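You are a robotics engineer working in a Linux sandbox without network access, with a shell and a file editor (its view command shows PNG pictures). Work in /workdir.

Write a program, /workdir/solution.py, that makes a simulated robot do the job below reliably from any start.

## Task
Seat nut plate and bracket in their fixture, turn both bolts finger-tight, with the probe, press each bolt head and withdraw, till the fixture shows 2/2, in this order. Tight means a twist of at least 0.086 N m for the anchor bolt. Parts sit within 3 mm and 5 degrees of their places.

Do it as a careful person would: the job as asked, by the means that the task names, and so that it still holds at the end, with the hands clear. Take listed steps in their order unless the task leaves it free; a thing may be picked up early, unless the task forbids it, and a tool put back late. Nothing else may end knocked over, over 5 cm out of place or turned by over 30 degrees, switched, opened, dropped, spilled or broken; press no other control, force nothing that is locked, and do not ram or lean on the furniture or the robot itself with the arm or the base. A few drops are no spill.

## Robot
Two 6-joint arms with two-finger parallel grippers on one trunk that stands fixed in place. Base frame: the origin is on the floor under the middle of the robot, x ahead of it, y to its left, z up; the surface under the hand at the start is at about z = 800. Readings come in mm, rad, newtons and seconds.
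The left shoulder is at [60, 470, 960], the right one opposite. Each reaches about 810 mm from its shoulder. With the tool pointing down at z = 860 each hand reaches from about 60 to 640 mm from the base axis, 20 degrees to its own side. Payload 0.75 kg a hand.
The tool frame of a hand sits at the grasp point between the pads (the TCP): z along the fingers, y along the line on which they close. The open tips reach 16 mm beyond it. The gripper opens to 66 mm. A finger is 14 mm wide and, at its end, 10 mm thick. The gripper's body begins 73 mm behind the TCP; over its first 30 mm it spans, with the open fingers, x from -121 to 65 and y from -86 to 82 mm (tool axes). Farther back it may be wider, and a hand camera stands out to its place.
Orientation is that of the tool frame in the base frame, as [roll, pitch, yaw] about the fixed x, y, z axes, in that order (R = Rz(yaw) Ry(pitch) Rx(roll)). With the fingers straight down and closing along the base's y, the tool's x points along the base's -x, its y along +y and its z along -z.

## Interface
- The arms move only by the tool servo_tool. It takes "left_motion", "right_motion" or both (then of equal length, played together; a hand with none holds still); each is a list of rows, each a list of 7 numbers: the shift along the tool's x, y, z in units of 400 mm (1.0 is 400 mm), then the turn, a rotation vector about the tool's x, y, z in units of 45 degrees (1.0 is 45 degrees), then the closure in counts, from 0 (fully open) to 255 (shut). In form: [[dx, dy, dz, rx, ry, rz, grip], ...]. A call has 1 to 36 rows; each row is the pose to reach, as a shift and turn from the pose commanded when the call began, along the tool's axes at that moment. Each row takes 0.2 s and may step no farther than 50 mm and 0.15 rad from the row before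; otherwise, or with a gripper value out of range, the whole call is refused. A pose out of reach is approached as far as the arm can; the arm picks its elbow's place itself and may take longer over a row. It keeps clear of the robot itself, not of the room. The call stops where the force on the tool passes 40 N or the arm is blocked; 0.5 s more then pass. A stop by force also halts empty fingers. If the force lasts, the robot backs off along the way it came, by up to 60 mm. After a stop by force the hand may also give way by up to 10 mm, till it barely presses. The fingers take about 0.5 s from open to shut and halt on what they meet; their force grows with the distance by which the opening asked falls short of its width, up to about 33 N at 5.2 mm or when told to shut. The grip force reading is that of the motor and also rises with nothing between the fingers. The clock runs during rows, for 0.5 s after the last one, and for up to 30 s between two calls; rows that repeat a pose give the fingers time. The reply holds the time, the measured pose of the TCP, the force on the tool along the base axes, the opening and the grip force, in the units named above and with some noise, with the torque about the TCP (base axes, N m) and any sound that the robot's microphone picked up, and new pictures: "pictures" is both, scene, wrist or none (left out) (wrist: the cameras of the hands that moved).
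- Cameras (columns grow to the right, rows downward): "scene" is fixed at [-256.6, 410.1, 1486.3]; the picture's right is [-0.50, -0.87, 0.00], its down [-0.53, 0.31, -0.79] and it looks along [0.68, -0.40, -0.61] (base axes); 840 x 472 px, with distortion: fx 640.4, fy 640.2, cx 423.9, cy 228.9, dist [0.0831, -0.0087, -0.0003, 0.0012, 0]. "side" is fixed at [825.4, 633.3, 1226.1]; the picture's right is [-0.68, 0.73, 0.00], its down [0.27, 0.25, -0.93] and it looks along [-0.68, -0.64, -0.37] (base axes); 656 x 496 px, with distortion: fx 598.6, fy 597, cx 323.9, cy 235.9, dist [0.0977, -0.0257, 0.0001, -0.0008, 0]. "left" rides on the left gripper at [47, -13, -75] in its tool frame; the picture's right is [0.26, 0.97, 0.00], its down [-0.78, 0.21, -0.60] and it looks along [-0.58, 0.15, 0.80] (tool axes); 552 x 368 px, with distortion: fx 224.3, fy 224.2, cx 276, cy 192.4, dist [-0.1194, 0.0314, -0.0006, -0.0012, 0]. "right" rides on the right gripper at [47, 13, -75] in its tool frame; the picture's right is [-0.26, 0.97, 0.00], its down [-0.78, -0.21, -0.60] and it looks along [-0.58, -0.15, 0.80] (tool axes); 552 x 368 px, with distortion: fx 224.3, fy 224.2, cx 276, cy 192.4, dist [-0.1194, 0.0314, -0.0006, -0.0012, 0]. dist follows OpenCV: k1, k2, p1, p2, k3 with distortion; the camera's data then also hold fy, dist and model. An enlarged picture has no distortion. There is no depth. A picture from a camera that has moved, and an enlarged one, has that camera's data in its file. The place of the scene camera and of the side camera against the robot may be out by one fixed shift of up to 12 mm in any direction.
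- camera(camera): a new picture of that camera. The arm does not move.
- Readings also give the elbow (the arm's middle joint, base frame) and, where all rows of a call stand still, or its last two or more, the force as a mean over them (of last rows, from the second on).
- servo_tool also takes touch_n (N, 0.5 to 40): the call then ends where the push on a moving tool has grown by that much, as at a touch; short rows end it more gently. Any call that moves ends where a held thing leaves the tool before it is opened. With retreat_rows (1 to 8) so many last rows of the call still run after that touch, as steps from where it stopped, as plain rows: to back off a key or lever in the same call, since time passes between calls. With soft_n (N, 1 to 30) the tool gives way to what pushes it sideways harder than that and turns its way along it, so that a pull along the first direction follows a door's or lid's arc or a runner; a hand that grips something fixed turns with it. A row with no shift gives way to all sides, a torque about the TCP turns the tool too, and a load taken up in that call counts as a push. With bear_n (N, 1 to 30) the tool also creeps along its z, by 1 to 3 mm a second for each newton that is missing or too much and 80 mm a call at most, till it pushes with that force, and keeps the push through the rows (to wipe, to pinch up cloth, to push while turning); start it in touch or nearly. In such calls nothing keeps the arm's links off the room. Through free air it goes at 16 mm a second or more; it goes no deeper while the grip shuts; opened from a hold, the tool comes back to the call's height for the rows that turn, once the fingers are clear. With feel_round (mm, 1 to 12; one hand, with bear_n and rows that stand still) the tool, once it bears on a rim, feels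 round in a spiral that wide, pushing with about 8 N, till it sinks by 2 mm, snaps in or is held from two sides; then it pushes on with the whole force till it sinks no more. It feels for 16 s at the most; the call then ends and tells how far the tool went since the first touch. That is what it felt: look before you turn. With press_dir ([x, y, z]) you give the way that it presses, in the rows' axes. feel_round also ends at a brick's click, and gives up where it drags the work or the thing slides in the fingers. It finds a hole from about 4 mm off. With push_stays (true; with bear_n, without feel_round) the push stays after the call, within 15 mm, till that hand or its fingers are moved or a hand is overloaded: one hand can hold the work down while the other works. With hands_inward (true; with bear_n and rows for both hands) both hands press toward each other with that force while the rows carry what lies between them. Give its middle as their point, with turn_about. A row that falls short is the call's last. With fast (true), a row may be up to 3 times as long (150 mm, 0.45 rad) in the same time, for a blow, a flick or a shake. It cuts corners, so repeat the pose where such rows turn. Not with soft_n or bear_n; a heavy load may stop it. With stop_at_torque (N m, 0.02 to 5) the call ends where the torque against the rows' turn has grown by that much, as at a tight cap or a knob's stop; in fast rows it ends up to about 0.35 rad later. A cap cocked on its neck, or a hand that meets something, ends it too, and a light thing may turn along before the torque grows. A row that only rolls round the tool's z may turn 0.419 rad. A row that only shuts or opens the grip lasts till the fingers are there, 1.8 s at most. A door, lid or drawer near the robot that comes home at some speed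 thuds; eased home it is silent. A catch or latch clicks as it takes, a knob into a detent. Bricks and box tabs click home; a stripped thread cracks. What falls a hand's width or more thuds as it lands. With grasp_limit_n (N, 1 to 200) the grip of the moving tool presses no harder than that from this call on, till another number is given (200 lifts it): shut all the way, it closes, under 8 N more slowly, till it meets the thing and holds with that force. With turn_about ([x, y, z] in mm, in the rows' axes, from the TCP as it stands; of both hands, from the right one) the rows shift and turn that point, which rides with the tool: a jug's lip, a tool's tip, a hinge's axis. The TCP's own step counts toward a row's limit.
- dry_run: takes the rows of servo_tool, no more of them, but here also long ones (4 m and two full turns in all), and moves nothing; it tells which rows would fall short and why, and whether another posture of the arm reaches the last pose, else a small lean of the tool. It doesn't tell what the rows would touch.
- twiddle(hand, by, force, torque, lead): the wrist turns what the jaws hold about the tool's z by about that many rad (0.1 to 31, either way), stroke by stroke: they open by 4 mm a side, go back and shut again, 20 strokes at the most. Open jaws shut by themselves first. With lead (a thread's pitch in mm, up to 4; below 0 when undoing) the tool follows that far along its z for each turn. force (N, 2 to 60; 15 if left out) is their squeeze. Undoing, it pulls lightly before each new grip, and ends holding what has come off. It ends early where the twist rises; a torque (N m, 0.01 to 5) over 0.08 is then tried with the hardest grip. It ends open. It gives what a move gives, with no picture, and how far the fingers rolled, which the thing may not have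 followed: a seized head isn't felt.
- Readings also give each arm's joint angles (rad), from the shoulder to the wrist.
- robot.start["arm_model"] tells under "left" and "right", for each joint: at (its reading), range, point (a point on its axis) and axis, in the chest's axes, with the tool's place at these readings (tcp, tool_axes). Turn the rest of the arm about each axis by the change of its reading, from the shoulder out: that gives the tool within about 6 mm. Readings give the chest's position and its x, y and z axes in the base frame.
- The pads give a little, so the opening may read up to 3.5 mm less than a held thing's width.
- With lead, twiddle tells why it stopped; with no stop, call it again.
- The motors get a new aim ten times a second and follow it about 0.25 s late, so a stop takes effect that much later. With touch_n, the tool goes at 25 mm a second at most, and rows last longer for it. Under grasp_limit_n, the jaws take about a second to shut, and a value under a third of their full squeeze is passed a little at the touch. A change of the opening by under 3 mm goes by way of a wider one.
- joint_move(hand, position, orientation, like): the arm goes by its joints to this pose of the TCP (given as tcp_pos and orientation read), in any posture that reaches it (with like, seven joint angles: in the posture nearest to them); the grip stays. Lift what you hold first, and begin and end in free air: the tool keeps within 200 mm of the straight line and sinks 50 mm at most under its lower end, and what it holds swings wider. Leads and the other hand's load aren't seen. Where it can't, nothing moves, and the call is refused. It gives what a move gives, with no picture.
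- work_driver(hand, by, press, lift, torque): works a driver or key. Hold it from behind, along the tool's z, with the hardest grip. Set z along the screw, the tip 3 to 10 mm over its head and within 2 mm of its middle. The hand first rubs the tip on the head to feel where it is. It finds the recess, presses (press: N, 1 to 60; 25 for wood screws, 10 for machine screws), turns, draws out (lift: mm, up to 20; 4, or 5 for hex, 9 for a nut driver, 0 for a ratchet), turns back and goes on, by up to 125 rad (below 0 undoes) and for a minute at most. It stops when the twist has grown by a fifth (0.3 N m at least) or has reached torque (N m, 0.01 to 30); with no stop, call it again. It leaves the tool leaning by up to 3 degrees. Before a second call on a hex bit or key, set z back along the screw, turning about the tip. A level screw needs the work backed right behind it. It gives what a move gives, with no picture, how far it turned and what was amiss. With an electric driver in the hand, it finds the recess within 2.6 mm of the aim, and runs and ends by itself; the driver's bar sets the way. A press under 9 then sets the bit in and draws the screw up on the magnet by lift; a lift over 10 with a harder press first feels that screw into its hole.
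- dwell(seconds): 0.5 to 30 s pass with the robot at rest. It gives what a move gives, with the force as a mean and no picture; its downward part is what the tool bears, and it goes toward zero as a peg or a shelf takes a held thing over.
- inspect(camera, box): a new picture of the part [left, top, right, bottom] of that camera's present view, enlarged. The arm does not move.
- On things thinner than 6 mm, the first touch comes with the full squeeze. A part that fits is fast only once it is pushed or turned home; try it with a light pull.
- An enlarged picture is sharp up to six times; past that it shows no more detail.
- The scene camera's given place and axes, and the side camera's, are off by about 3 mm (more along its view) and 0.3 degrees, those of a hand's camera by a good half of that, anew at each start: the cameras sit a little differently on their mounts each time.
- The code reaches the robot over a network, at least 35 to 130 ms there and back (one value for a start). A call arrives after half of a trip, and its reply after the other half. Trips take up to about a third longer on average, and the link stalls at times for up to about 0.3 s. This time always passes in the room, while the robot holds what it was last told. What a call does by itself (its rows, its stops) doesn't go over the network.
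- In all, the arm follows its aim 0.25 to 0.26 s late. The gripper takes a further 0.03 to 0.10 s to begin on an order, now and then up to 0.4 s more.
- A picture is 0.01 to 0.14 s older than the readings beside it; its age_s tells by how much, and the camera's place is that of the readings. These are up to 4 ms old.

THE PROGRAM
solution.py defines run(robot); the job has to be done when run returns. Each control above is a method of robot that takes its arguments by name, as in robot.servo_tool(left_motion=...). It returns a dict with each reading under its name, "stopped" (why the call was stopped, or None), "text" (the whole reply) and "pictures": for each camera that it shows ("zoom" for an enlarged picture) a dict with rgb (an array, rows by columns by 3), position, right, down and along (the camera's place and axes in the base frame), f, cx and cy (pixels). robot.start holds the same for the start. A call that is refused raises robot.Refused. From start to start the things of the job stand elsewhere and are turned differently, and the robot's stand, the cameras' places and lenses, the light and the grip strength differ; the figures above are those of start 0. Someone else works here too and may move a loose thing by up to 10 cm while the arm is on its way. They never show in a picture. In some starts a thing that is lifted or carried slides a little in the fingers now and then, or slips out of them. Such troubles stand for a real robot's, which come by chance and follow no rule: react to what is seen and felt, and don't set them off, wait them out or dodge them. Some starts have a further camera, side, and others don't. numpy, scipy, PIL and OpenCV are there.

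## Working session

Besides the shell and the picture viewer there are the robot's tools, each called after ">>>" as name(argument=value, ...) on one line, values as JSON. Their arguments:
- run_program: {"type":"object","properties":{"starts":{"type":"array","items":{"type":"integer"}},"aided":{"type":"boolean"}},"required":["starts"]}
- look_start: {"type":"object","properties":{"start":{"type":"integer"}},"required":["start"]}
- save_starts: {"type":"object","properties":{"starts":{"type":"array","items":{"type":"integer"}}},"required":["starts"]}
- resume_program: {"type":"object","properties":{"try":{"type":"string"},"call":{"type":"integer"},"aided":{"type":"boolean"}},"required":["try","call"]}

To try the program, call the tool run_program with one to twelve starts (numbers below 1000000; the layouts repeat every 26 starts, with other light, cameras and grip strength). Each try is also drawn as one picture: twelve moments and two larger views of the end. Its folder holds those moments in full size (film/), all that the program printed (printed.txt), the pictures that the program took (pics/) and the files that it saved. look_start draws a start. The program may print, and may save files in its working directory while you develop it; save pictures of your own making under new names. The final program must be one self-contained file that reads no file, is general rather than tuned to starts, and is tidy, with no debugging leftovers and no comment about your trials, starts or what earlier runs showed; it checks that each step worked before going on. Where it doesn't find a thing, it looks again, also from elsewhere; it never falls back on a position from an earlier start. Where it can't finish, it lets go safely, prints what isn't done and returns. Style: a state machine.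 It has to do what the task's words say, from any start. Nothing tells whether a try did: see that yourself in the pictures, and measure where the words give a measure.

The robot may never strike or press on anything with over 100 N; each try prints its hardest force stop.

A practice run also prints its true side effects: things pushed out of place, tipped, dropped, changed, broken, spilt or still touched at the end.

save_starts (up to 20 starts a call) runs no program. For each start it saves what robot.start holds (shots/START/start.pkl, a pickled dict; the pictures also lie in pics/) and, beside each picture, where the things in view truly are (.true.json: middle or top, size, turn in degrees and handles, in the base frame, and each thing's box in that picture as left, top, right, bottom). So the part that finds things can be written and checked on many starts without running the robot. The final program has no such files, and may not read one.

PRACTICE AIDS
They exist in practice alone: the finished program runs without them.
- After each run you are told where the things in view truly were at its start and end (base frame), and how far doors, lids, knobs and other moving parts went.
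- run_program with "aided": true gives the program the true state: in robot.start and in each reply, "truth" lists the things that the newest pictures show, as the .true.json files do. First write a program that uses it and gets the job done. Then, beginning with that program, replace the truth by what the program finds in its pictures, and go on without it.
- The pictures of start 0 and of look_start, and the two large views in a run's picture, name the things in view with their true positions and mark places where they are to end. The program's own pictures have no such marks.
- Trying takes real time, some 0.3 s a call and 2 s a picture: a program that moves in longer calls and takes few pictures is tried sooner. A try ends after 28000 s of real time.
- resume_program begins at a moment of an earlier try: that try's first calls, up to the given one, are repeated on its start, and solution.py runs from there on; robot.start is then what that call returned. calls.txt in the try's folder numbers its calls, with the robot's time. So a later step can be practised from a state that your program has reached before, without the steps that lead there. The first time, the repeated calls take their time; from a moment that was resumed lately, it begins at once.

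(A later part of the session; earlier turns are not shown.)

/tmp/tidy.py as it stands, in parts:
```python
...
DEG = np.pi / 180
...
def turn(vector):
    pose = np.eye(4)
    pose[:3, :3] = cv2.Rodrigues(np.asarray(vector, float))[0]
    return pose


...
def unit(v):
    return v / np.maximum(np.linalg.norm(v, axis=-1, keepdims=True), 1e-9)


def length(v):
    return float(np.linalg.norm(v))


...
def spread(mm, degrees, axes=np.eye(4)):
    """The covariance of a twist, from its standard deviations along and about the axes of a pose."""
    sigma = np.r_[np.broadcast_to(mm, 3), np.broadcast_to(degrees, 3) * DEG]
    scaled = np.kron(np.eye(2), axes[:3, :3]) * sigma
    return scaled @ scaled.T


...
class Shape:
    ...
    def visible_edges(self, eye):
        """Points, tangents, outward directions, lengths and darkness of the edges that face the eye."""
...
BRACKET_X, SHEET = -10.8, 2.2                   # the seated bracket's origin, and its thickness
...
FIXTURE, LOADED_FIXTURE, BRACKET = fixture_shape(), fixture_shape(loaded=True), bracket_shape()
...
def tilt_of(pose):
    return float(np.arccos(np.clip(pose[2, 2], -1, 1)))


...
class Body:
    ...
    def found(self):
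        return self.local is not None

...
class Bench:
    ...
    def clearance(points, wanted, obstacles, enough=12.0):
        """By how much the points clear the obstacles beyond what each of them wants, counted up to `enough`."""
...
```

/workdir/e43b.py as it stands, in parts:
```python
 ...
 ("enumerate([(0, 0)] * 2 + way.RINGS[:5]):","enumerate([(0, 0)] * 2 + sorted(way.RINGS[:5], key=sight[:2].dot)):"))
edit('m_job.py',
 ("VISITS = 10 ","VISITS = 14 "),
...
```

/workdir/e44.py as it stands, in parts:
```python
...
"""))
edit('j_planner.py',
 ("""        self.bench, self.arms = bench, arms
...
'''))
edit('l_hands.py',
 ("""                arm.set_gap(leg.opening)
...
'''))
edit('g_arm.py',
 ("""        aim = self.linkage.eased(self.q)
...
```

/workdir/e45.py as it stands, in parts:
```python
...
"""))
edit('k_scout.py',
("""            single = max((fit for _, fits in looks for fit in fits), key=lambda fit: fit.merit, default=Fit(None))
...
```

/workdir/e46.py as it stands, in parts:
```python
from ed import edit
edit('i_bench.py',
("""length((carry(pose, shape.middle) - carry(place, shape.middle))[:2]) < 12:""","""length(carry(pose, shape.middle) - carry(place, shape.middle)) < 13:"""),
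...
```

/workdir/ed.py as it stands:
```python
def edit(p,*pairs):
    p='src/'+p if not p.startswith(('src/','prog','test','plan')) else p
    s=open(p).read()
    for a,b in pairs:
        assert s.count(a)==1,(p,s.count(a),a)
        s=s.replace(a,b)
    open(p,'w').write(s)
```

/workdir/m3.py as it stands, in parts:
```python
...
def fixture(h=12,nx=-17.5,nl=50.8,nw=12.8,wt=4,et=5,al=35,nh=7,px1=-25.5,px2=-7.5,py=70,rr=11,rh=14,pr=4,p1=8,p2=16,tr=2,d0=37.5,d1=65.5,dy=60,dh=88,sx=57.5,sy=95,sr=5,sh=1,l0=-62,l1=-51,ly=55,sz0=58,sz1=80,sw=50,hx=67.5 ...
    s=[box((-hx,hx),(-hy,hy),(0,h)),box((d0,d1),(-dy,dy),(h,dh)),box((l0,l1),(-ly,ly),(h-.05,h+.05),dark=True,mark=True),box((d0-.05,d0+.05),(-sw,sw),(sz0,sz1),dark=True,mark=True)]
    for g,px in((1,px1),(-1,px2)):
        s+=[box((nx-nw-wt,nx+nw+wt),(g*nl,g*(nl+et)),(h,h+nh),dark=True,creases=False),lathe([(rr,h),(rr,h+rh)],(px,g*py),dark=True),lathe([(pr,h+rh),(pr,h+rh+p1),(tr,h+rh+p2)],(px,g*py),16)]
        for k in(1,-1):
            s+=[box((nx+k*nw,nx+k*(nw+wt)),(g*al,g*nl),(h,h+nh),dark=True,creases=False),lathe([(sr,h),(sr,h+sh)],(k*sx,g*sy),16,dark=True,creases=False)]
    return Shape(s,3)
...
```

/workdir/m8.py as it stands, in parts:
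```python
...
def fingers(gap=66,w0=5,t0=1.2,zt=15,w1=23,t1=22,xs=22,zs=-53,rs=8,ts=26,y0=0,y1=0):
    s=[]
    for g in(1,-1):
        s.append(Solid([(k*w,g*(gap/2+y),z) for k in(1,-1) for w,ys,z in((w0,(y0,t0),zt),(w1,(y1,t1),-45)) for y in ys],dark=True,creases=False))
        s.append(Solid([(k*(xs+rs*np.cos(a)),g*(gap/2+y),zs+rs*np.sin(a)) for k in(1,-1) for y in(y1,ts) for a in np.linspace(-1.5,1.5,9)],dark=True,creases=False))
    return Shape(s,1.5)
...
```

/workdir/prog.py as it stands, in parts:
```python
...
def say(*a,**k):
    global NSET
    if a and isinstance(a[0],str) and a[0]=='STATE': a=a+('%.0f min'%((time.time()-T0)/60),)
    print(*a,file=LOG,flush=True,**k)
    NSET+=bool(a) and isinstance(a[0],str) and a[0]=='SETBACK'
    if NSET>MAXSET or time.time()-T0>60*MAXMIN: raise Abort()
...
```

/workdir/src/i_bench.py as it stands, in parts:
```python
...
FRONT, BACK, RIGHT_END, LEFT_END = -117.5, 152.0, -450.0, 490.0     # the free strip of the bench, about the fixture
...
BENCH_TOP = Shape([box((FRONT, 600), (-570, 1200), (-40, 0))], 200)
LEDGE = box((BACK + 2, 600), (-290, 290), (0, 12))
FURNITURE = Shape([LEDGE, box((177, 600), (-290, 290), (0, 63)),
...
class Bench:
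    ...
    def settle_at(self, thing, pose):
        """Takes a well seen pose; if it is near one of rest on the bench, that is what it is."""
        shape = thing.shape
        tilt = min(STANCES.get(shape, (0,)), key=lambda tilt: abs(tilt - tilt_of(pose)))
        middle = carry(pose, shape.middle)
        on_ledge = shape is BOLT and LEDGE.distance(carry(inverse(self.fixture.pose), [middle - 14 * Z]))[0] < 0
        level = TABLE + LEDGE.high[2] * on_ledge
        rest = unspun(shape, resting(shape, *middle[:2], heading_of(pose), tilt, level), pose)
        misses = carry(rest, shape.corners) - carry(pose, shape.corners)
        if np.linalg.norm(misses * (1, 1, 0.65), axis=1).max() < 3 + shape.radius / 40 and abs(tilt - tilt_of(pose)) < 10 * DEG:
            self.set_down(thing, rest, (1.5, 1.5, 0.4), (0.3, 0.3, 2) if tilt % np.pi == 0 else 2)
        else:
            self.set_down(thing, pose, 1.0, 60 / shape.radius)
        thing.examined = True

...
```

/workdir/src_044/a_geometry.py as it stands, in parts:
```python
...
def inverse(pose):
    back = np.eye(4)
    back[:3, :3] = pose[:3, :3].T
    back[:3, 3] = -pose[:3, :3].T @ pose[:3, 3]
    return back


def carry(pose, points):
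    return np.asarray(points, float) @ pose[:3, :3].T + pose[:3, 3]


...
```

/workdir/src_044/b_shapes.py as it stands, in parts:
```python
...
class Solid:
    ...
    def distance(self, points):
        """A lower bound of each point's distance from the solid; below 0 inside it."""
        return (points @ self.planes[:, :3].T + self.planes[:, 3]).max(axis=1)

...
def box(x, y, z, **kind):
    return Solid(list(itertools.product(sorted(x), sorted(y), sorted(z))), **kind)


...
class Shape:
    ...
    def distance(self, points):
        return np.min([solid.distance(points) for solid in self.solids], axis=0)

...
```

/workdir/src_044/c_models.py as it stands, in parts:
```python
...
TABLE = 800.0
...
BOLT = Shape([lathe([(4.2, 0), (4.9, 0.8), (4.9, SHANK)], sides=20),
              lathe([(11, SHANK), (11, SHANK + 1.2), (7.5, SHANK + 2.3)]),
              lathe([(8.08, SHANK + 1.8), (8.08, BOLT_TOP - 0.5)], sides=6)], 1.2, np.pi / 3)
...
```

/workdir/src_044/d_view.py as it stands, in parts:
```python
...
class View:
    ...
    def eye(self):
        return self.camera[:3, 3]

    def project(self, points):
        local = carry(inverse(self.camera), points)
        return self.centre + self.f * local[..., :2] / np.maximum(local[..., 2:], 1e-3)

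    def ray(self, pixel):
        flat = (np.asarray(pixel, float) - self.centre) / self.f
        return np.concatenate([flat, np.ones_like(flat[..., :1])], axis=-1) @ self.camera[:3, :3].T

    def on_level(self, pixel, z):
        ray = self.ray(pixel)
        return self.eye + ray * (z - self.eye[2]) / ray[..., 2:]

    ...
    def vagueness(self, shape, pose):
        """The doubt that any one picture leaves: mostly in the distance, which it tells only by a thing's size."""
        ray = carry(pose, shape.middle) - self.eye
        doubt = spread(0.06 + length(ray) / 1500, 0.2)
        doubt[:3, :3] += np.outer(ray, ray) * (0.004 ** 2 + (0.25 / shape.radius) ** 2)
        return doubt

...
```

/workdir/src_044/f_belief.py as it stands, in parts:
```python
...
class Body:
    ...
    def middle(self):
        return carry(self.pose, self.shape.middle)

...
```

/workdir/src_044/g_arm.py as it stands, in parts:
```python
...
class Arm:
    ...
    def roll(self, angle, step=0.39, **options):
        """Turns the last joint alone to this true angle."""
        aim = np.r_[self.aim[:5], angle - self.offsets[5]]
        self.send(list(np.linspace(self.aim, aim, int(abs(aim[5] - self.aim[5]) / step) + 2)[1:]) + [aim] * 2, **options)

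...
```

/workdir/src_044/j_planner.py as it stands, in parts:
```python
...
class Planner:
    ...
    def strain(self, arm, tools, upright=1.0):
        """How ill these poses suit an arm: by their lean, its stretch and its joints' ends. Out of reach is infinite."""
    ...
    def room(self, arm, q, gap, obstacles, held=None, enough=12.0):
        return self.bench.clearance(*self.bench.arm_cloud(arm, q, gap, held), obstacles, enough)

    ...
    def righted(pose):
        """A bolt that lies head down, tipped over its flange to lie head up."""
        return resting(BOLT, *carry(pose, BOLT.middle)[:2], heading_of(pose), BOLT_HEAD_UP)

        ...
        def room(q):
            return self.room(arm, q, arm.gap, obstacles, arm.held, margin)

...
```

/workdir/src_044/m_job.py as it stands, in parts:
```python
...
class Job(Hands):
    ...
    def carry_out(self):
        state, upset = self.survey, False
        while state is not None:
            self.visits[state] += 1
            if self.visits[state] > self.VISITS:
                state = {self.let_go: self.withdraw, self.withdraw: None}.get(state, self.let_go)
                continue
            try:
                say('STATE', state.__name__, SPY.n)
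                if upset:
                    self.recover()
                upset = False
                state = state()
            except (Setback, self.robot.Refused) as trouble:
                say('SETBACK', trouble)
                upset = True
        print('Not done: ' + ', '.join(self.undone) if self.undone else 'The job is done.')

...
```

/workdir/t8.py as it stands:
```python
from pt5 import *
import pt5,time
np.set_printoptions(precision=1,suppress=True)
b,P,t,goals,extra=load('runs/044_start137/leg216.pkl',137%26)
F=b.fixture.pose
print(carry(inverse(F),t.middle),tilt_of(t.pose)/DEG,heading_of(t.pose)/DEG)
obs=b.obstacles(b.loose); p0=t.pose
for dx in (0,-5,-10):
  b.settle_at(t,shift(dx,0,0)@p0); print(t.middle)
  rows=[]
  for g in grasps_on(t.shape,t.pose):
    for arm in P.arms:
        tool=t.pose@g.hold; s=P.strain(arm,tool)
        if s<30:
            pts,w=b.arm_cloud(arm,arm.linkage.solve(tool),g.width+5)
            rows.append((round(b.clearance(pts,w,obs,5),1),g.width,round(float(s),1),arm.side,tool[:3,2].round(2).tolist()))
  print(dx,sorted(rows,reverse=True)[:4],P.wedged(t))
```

```bash
cd /workdir; cat > e47.py <<'E'
from ed import edit
edit('i_bench.py',
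("""LEDGE = box((BACK + 2, 600), (-290, 290), (0, 12))""","""LEDGE = box((BACK + 2, 600), (-290, 290), (0, 10))"""),
("""        on_ledge = shape is BOLT and LEDGE.distance(carry(inverse(self.fixture.pose), [middle - 14 * Z]))[0] < 0
        level = TABLE + LEDGE.high[2] * on_ledge
""","""        below = carry(inverse(self.fixture.pose), [(*middle[:2], TABLE + 5)])
        level = TABLE + LEDGE.high[2] * (shape is BOLT and LEDGE.distance(below)[0] < 0)
"""))
E
python e47.py; python t8.py | cut -c1-60,200-
cat > wrap.py <<'E'
"""Breaks the over-long lines of src/ inside their brackets; the syntax tree stays the same."""
import ast,glob,io,tokenize
def options(text,row):
    toks=list(tokenize.generate_tokens(io.StringIO(text).readline)); stack=[]; out=[]
    for a,b in zip(toks,toks[1:]):
        if a.type==tokenize.OP and a.string in '([{': stack.append(a.end[1])
        elif a.type==tokenize.OP and a.string in ')]}': stack.pop()
        if a.end[0]==row==b.start[0] and stack and b.start[1]>a.end[1] and b.type!=tokenize.COMMENT:
            kind=0 if b.string in('for','if') and b.type==tokenize.NAME else 0.3 if a.string==',' else 0.6 if b.string in('and','or','else') else 2.5 if b.string in('+','-','@','|') else None
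            if kind is not None: out.append((a.end[1],b.start[1],stack[-1],len(stack),kind))
    return out
left=[]
for f in sorted(glob.glob('src/*.py')):
    text=open(f).read(); tree=ast.dump(ast.parse(text)); row=0
    while row<len(text.split('\n')):
        L=text.split('\n'); line=L[row]; row+=1
        if len(line)<=120 or line.strip().startswith('say('): continue
        ok=[o for o in options(text,row) if o[0]<=120 and o[2]+len(line)-o[1]<=120 and o[1]-o[2]>12 and o[4]<2 and o[3]<=2]
        if not ok or line.strip().startswith(('if ','while ')) and min(o[3] for o in ok)>0 and False: left.append((f,row,line)); continue
        e,s,ind,_,_=min(ok,key=lambda o:o[3]*1.0+o[4]-o[0]/400)
        L[row-1:row]=[line[:e],' '*ind+line[s:]]; text='\n'.join(L); print(L[row-1]); print(L[row])
    assert ast.dump(ast.parse(text))==tree
    open(f,'w').write(text)
print('LEFT')
for f,r,l in left: print(f[4],len(l),l)
E
rm -rf src_045; cp -r src src_045; python wrap.py > wrap.txt; sed -n '/^LEFT/,$p' wrap.txt; echo; sed '/^LEFT/,$d' wrap.txt | wc -l
```

```text
[ 162.5 -143.4   20.4] 111.43959936411441 -110.6378957501102
[ 521.8 -207.2  822.3]
0 [(np.float64(-4.5), 28.5, 3.1, 'right', [0.6, -0.23, -0.77-7.6), 28.5, 0.5, 'right', [0.26, -0.1, -0.96])] True
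[ 516.8 -207.2  822.3]
-5 [(np.float64(0.5), 28.5, 3.1, 'right', [0.6, -0.23, -0.77.5), 28.5, 0.9, 'right', [0.26, -0.1, -0.96])] False
[ 511.8 -207.2  820.4]
-10 [(np.float64(0.9), 28.5, 1.0, 'right', [0.38, -0.14, -0.1.1), 28.5, 3.1, 'right', [0.6, -0.23, -0.77])] False
LEFT
d 124         low, high = (points[:, :2].min(axis=0) - border - self.eye[:2]), (points[:, :2].max(axis=0) + border - self.eye[:2])
d 121         for pixel in self.project(carry(pose, shape.visible_edges(carry(inverse(pose), self.eye))[0])).clip(-9999, 9999):
d 126             moved = self.on_level(pixel, middle[2]) if level else self.eye + unit(self.ray(pixel)) * length(middle - self.eye)
d 129             return np.linalg.inv(np.linalg.inv(doubt) + found.information) + view.vagueness(shape, found.pose) + spread(0.6, 0.3)
e 123         """How far the wrist is from its straight position, and from the far side of that, where the forearm flips over."""
e 122         """The same joint angles, but short of the joints' ends, and with the wrist bent a little more if it has to be."""
g 124         """Swings a point of the hand round its aim, with a little roll; from the wrist, so that the push stays the same."""
j 123     """One pick and place: the thing, the arm, its grasp and opening, the goal, and whether that is a stop on the bench."""
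j 121         """How ill these poses suit an arm: by their lean, its stretch and its joints' ends. Out of reach is infinite."""
j 133         cost = upright * (lean / 0.45) ** 2 + (np.maximum(75 - spare, 0) / 42) ** 2 + (q[..., 5] / 2.4) ** 4 + (q[..., 3] / 1.5) ** 2
j 121         """Poses in which a thing can rest on the bench, clear of the others and of its edge, and how cramped each is."""
j 134             cramped = ((110 - self.bench.clearance(above, np.array([-50.0, 0.0]), obstacles, 110)) / 35) ** 2 + (max(x, 0) / 110) ** 2
j 130                 ends = self.strain(arm, (places @ inverse(places[0]) @ self.righted(places[0]))[:, None] @ holds) + self.EXTRA_LEG
j 126             best = np.minimum(best, (self.strain(arm, places[:, None] @ holds) + ends + [g.cost for g in grasps]).min(axis=1))
j 126         """Of some strokes, each a cost and two points, the best that has room: the arm, and two poses of its shut fingers."""
j 124         """How to turn a standing bolt: the cost, the arm, the tool's pose about its tips, and the free ends of its roll."""
j 124         """Joint angles along a way to a pose: straight, as low as has room, and drawn in toward the shoulder if need be."""
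k 128          PROBE: lying_poses(PROBE, [(0, (0,))] + [(tilt, range(0, 360, 6)) for tilt in (12, 24, 34, 42, 49, 57, 66, 77, 88.5)])}
k 133            BOLT: wobbles(BOLT, [turn(Z * heading) @ turn(Y * tilt) @ turn(Z * (spin - heading)) for tilt in np.linspace(0, np.pi, 11)
k 124         """Sets of pictures in which to seek a thing: those at hand, its last place, then the whole strip from new sides."""
k 121         """Follows a bolt that is expected to stand at a place on the fixture from three sides; tells whether it does."""
l 125         least = 0.38 if tilt_of(thing.pose) > 20 * DEG and thing.shape is BOLT else 0.45       # its thread blurs its outline
l 126         """Leaves a held thing on the bench. If it is not known how it sits in the fingers, it is lowered till it is borne."""
l 124         """Presses the shut fingertips on a thing along the best of some strokes, if any has room; tells whether one had."""
l 136         top = carry(thing.pose, (-4, 0, SHEET)) if thing.shape is BRACKET else cloud[cloud[:, 2] > cloud[:, 2].max() - 1.5].mean(axis=0)
m 121         """Goes on if the count is full. If not, the heads are pressed again, every second time after more tightening."""

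124
```

```bash
cd /workdir; cat > e48.py <<'E'
from ed import edit
edit('d_view.py',
("""        low, high = (points[:, :2].min(axis=0) - border - self.eye[:2]), (points[:, :2].max(axis=0) + border - self.eye[:2])
""","""        flat = points[:, :2] - self.eye[:2]
        low, high = flat.min(axis=0) - border, flat.max(axis=0) + border
"""),
("""        for pixel in self.project(carry(pose, shape.visible_edges(carry(inverse(pose), self.eye))[0])).clip(-9999, 9999):
""","""        edges = shape.visible_edges(carry(inverse(pose), self.eye))[0]
        for pixel in self.project(carry(pose, edges)).clip(-9999, 9999):
"""),
("""            moved = self.on_level(pixel, middle[2]) if level else self.eye + unit(self.ray(pixel)) * length(middle - self.eye)
""","""            distance = length(middle - self.eye)
            moved = self.on_level(pixel, middle[2]) if level else self.eye + unit(self.ray(pixel)) * distance
"""),
("""            return np.linalg.inv(np.linalg.inv(doubt) + found.information) + view.vagueness(shape, found.pose) + spread(0.6, 0.3)
""","""            fitted = np.linalg.inv(np.linalg.inv(doubt) + found.information)
            return fitted + view.vagueness(shape, found.pose) + spread(0.6, 0.3)
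"""))
edit('e_linkage.py',
("How far the wrist is from its straight position, and from the far side of that, where the forearm flips over.","How far the wrist is from being straight, or bent beyond that, where the forearm flips over."),
("The same joint angles, but short of the joints' ends, and with the wrist bent a little more if it has to be.","The same joint angles, but short of the joints' ends, and with the wrist bent a little more if need be."))
edit('g_arm.py',
("Swings a point of the hand round its aim, with a little roll; from the wrist, so that the push stays the same.","Swings a point of the hand round its aim, with a little roll; from the wrist, to keep the push the same."))
edit('j_planner.py',
("One pick and place: the thing, the arm, its grasp and opening, the goal, and whether that is a stop on the bench.","One pick and place: thing, arm, grasp, opening, goal, and whether that is only a stop on the bench."),
("How ill these poses suit an arm: by their lean, its stretch and its joints' ends. Out of reach is infinite.","How ill these poses suit an arm, by their lean, its stretch and its joints' ends; infinite out of reach."),
(""" + (q[..., 5] / 2.4) ** 4 + (q[..., 3] / 1.5) ** 2
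""","""
        cost += (q[..., 5] / 2.4) ** 4 + (q[..., 3] / 1.5) ** 2
"""),
("Poses in which a thing can rest on the bench, clear of the others and of its edge, and how cramped each is.","Poses in which a thing can rest on the bench, clear of others and of its edge, and how cramped each is."),
("""            cramped = ((110 - self.bench.clearance(above, np.array([-50.0, 0.0]), obstacles, 110)) / 35) ** 2 + (max(x, 0) / 110) ** 2
""","""            room = self.bench.clearance(above, np.array([-50.0, 0.0]), obstacles, 110)
            cramped = ((110 - room) / 35) ** 2 + (max(x, 0) / 110) ** 2
"""),
("""                ends = self.strain(arm, (places @ inverse(places[0]) @ self.righted(places[0]))[:, None] @ holds) + self.EXTRA_LEG
""","""                righted = places @ inverse(places[0]) @ self.righted(places[0])
                ends = self.strain(arm, righted[:, None] @ holds) + self.EXTRA_LEG
"""),
("""            best = np.minimum(best, (self.strain(arm, places[:, None] @ holds) + ends + [g.cost for g in grasps]).min(axis=1))
""","""            costs = self.strain(arm, places[:, None] @ holds) + ends + [grasp.cost for grasp in grasps]
            best = np.minimum(best, costs.min(axis=1))
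"""),
("Of some strokes, each a cost and two points, the best that has room: the arm, and two poses of its shut fingers.","Of some strokes, each a cost and two points, the best that has room: the arm and the tool's two poses."),
("How to turn a standing bolt: the cost, the arm, the tool's pose about its tips, and the free ends of its roll.","How to turn a standing bolt: the cost, the arm, the tool's attitude, and the free ends of its roll."),
("Joint angles along a way to a pose: straight, as low as has room, and drawn in toward the shoulder if need be.","Joint angles along a way to a pose: straight, as low as has room, drawn toward the shoulder if need be."))
edit('k_scout.py',
("""[(0, (0,))] + [(tilt, range(0, 360, 6)) for tilt in (12,""","""[(0, (0,))] + [(tilt, range(0, 360, 6))
                                                 for tilt in (12,"""),
("""turn(Z * (spin - heading)) for tilt in np.linspace(0, np.pi, 11)""","""turn(Z * (spin - heading))
                                for tilt in np.linspace(0, np.pi, 11)"""),
("Sets of pictures in which to seek a thing: those at hand, its last place, then the whole strip from new sides.","Sets of pictures in which to seek a thing: those at hand, its last place, then the strip from new sides."),
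("Follows a bolt that is expected to stand at a place on the fixture from three sides; tells whether it does.","Looks from three sides at a bolt that should stand at a place on the fixture; tells whether it does."))
edit('l_hands.py',
("""        least = 0.38 if tilt_of(thing.pose) > 20 * DEG and thing.shape is BOLT else 0.45       # its thread blurs its outline
""","""        lying_bolt = thing.shape is BOLT and tilt_of(thing.pose) > 20 * DEG
        least = 0.38 if lying_bolt else 0.45        # a thread blurs an outline
"""),
("Leaves a held thing on the bench. If it is not known how it sits in the fingers, it is lowered till it is borne.","Leaves a held thing on the bench. If its seat in the fingers is not known, it is lowered till it is borne."),
("Presses the shut fingertips on a thing along the best of some strokes, if any has room; tells whether one had.","Presses the shut fingertips on a thing along the best of some strokes; tells whether any had room."),
("""        top = carry(thing.pose, (-4, 0, SHEET)) if thing.shape is BRACKET else cloud[cloud[:, 2] > cloud[:, 2].max() - 1.5].mean(axis=0)
""","""        highest = cloud[cloud[:, 2] > cloud[:, 2].max() - 1.5].mean(axis=0)
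        top = carry(thing.pose, (-4, 0, SHEET)) if thing.shape is BRACKET else highest
"""))
edit('m_job.py',
("Goes on if the count is full. If not, the heads are pressed again, every second time after more tightening.","Goes on if the count is full. If not, the heads are pressed anew, every second time after tightening."),
("""            except (Setback, self.robot.Refused) as trouble:
""","""            except (Setback, self.robot.Refused, np.linalg.LinAlgError, cv2.error) as trouble:
"""))
E
python e48.py; python final.py /tmp/tidy.py; awk 'length>120' /tmp/tidy.py; sed '/^LEFT/,$d' wrap.txt | sed 's/^ \{8\}//' | head -124
```

```text
2438 lines; over 120: 0 over 130: 0 max 120
        a, b, both = (self.covers(others, point + 0.2 * v)
                      for v in (first - second, second - first, first + second))
HOLDER = Shape([box((-35, 35), (-35, 35), (0, HOLDER_FLOOR), dark=True),
        lathe([(21.1, HOLDER_FLOOR), (21.1, HOLDER_RIM)]),
top = View(dict(rgb=np.zeros((depth, width, 3), np.uint8), f=scale * height, cx=-low[0] * scale,
                cy=high[1] * scale),
    self._slopes[blur] = [cv2.Scharr(smooth, cv2.CV_32F, *order, scale=(blur + 0.6) / 32)
                          for order in ((1, 0), (0, 1))]
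        strength = strength ** 2 / (strength ** 2 + 20) * (1 if self.mask is None
                                                           else self.mask[::shrink, ::shrink])
return self.refine(shape, best.pose, expected, doubt,
                   1.2) if merit(best) > 0.8 * best.support else Fit(expected)
back = self.refine(shape, there.pose, there.pose, left_by(other, there) + self.vagueness(shape, there.pose),
                   1.5)
return Fit(nudged(there.pose, share @ twist_between(there.pose, back.pose)), support,
           (there.seen + back.seen) / 2)
lift = np.arctan2(np.hypot(x, y), z) - np.arctan2(self.FORE * np.sin(bend),
                                                  self.UPPER + self.FORE * np.cos(bend))
effect, miss = self.linkage.jacobian(rough) * weights[:, None], twist_between(self.linkage.tool(rough),
                                                                              pose) * weights
edge = self.edges[ahead, joints] + np.clip(lack, -0.02, 0.02) * np.interp(np.abs(lack), (0.003, 0.012),
                                                                          (0.35, 0.8))
self.send(list(np.linspace(self.aim, aim, int(abs(aim[5] - self.aim[5]) / step) + 2)[1:]) + [aim] * 2,
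          **options)
self.matrix = np.array([[picture['f'], 0, picture['cx']], [0, picture.get('fy', picture['f']), picture['cy']],
                        [0, 0, 1]])
pixels = cv2.projectPoints(np.c_[flat, np.ones(len(flat))], np.zeros(3), np.zeros(3), self.matrix,
                           self.distortion)[0][:, 0]
    for z, half, thick in ((16.2, 7.5, 9.7), (12, 7.5, 9.7), (8, 7.5, 9.7), (3, 7.5, 9.7), (-3, 7.5, 9.7),
                   (-8, 7.5, 9.7),
rows += [(x, side * y, z, np.interp(z, (-60, -30, 0), (4, 1.6, 1.6)), side) for x, y, _ in outline
         for side in (1, -1)]
if np.linalg.norm(misses * (1, 1, 0.65),
                  axis=1).max() < 3 + shape.radius / 40 and abs(tilt - tilt_of(pose)) < 10 * DEG:
self.set_down(thing, resting(thing.shape, *thing.middle[:2], heading, 0, TABLE + height), (0.8, 0.8, 0.5),
              (0.2, 0.2, 40 / thing.shape.radius))
self.belief.reset(thing, spread((1.0, 0.8, 1.0), (1, 1, 5))
                  if thing.shape is BOLT else spread((1.5, 0.8, 1.5), (3, 4, 3)))
poses = [pads @ turn(Y * swing) @ inverse(pads) @ believed @ slip for swing in np.linspace(-widest, widest, 15)
         for slip in slips]
fixed = [(ROBOT_BEAM, np.eye(4))] + [(shape, self.fixture.pose) for shape in (BENCH_TOP, FURNITURE)
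                                     if self.fixture.found]
fixed += [(UNSEEN[thing.shape], np.eye(4)) for thing in self.loose
          if thing.rider is None and not thing.examined]
        close = close[np.maximum(solid.low - local[close],
                                 local[close] - solid.high).max(axis=1) < wanted[close] + least]
 BRACKET: [((29.5, y, z), 4, 3, abs(y) / 6 + (z - 26) / 1.5, 3) for y in (0, -12, 12)
           for z in (26, 28, 30, 32)],
    found.append(Grasp(shape, back @ frame(carry(pose, point), *axes) @ shift(off_flange, 0, depth - TIPS),
                       *rest))
    starts += sum(2.5 * (np.abs((pose @ holds - miss) / (1, 1, 1, 60)).max(axis=(1, 2)) < 0.1)
                  for miss in self.misses)
    alike = (np.linalg.norm(places[:, :3, 3] - leg.goal[:3, 3],
                            axis=1) < 45) & (places[:, :3, 2] @ leg.goal[:3, 2] > 0.8)
    if best.cost > self.EXTRA_LEG + 3 and tilt - 90 * DEG < stance <= max(tilt + 10 * DEG,
                                                                          BOLT_HEAD_UP * (tilt > 20 * DEG)):
others = [other.middle for other in [self.bench.fixture, *self.bench.loose]
          if other is not thing and other.found]
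for spot, distance, unit_length in [(spot, apart, 50) for spot in others] + [(spot, max(apart, 150), 20)
                                                                             for spot in needed]:
    costs = costs + (np.maximum(distance - np.linalg.norm(places[:, :2, 3] - spot[:2], axis=1),
                                0) / unit_length) ** 2
apart = np.min([np.linalg.norm(np.r_[[thing.pose], places][:, :2, 3] - spot[:2], axis=1) for spot in needed],
               axis=0)
return not any(self.strain(arm, thing.pose @ grasp.hold) < 30
               and self.opening(arm, thing.shape, thing.pose, grasp, obstacles)[1]
    if other is not thing and min(length((other.middle - spot)[:2])
                                  for spot in spots) < 100 + other.shape.radius:
    if all(self.room(arm, arm.linkage.solve(shift(0, 0, 3) @ tool), 0, obstacles, enough=1) > 0.5
           for tool in tools):
    runs = [rolls[list(run)] for is_free, run in itertools.groupby(range(len(rolls)), free.__getitem__)
            if is_free]
    inward = unit((linkage.shoulder - spot) * [1, 1, 0]) * pull * min(1, 4 * shares[index],
                                                                      4 - 4 * shares[index])
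wanted = np.minimum(margin, np.minimum(at_ends[0] + 0.3 * way * shares,
                                       at_ends[1] + 0.3 * way * (1 - shares))) - 1
    return np.array([resting(shape, 0, 0, heading * DEG, tilt * DEG, 0) for tilt, headings in tilts
             for heading in headings])
self.fixed_cameras = [Camera(robot, name, self.belief) for name in ('scene', 'side')
                      if name in robot.start['pictures']]
height = least_lift(lambda lift: self.planner.room(arm, lifted(lift), arm.gap, obstacles, arm.held), 6,
                    np.arange(height, 240, 6))
                 for tilt in np.array([0, 15, 30, 45]) * DEG
                 for heading in np.arange(12 if tilt else 1) * 30 * DEG
    if self.bench.clearance(*self.bench.arm_cloud(arm, arm.linkage.solve(pose), arm.gap, arm.held),
                            obstacles) >= 12:
arm = self.go_see(middle, 130 + 3 * half[1], along=along,
                  turned=np.sign(middle[1]) * np.pi / 2 * (half[0] > half[1]))
    rough = [fit for pixel in orange_spots(view)
             for fit in view.search(PROBE, probes_behind(view, pixel), 5)[:3]]
rough = sorted((fit for fit in rough if self.bench.holds(carry(fit.pose, shape.middle))),
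               key=lambda fit: -fit.merit)[:6]
for half, along in ((70, -Z), (140, -Z), (110, slanted(1.2)),
                    (110, slanted(-1.2))) if thing.last_seen is not None else ():
        if tried < 2 and fit.merit > 0.36 and not (tried and any(length((middle - spot)[:2]) < 20
                                                                 for spot in refuted)):
return view, sorted((fit for fit in fits if self.bench.holds(carry(fit.pose, shape.middle))),
                    key=lambda fit: -fit.merit)[:4]
            if unit(view.eye - thing.middle) @ unit(other.eye - thing.middle) < np.cos((17 if len(looks) < 4
                                                                                        else 9) * DEG):
                sound = [fit for fit in agreed
                         if fit.seen > 0.3 and self.bench.admits(thing, fit.pose, 2.5 + shape.radius / 8)]
    goal = None if wanted is None else self.planner.end_for(thing, turned_copies(thing.shape, wanted),
                                                            grace=grace)
cloud, obstacles = carry(thing.pose, thing.shape.cloud), [pair for pair in bench.obstacles([thing])
                                                          if pair[0] is not BENCH_TOP]
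for pull in (carry(turn(Z * heading), (32 + thing.shape.radius / 5) * X)
             for heading in np.arange(12) * 30 * DEG):
    if on_bench and min(room(cloud + share * pull + Z)
                        for share in (0.2, 0.4, 0.6)) > min(room(cloud + Z), 0) - 1:
            arm.glide(shift(0, 0, 20) @ arm.pose
                      if arm.held else arm.pose @ shift(0, 0, -25), pace=5, touching=True)
self.undone = ['nut plate seated', 'bracket seated', 'bolts tight', 'heads pressed and 2/2 shown',
               'probe in its holder']
    self.bolt = max([bolt for bolt in bench.bolts if bolt in bench.loose],
                    key=lambda bolt: bolt.middle[1] * side)
tip = self.hole_depth(bolt, np.clip(bolt.pose[2, 3] - TABLE, BOLT_HOME, BOLT_STARTED)
                      if bolt.found else BOLT_HOME + 5)
self.lower_in(Descent(probe, holder, shift(0, 0, HOLDER_FLOOR - HOLDER_RIM - 2) @ way.place),
              HOLDER_RIM - HOLDER_FLOOR, 2, [holder])
    arm = self.go_see(screen.mean(axis=0), 240,
                      along=unit(slanted(heading + heading_of(fixture.pose)) + 0.3 * Z), thing=fixture)
    full = shows_full_count(self.picture(self.cameras[arm], carry(fixture.pose, SCREEN), 10, fixture),
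                            fixture.pose)
```

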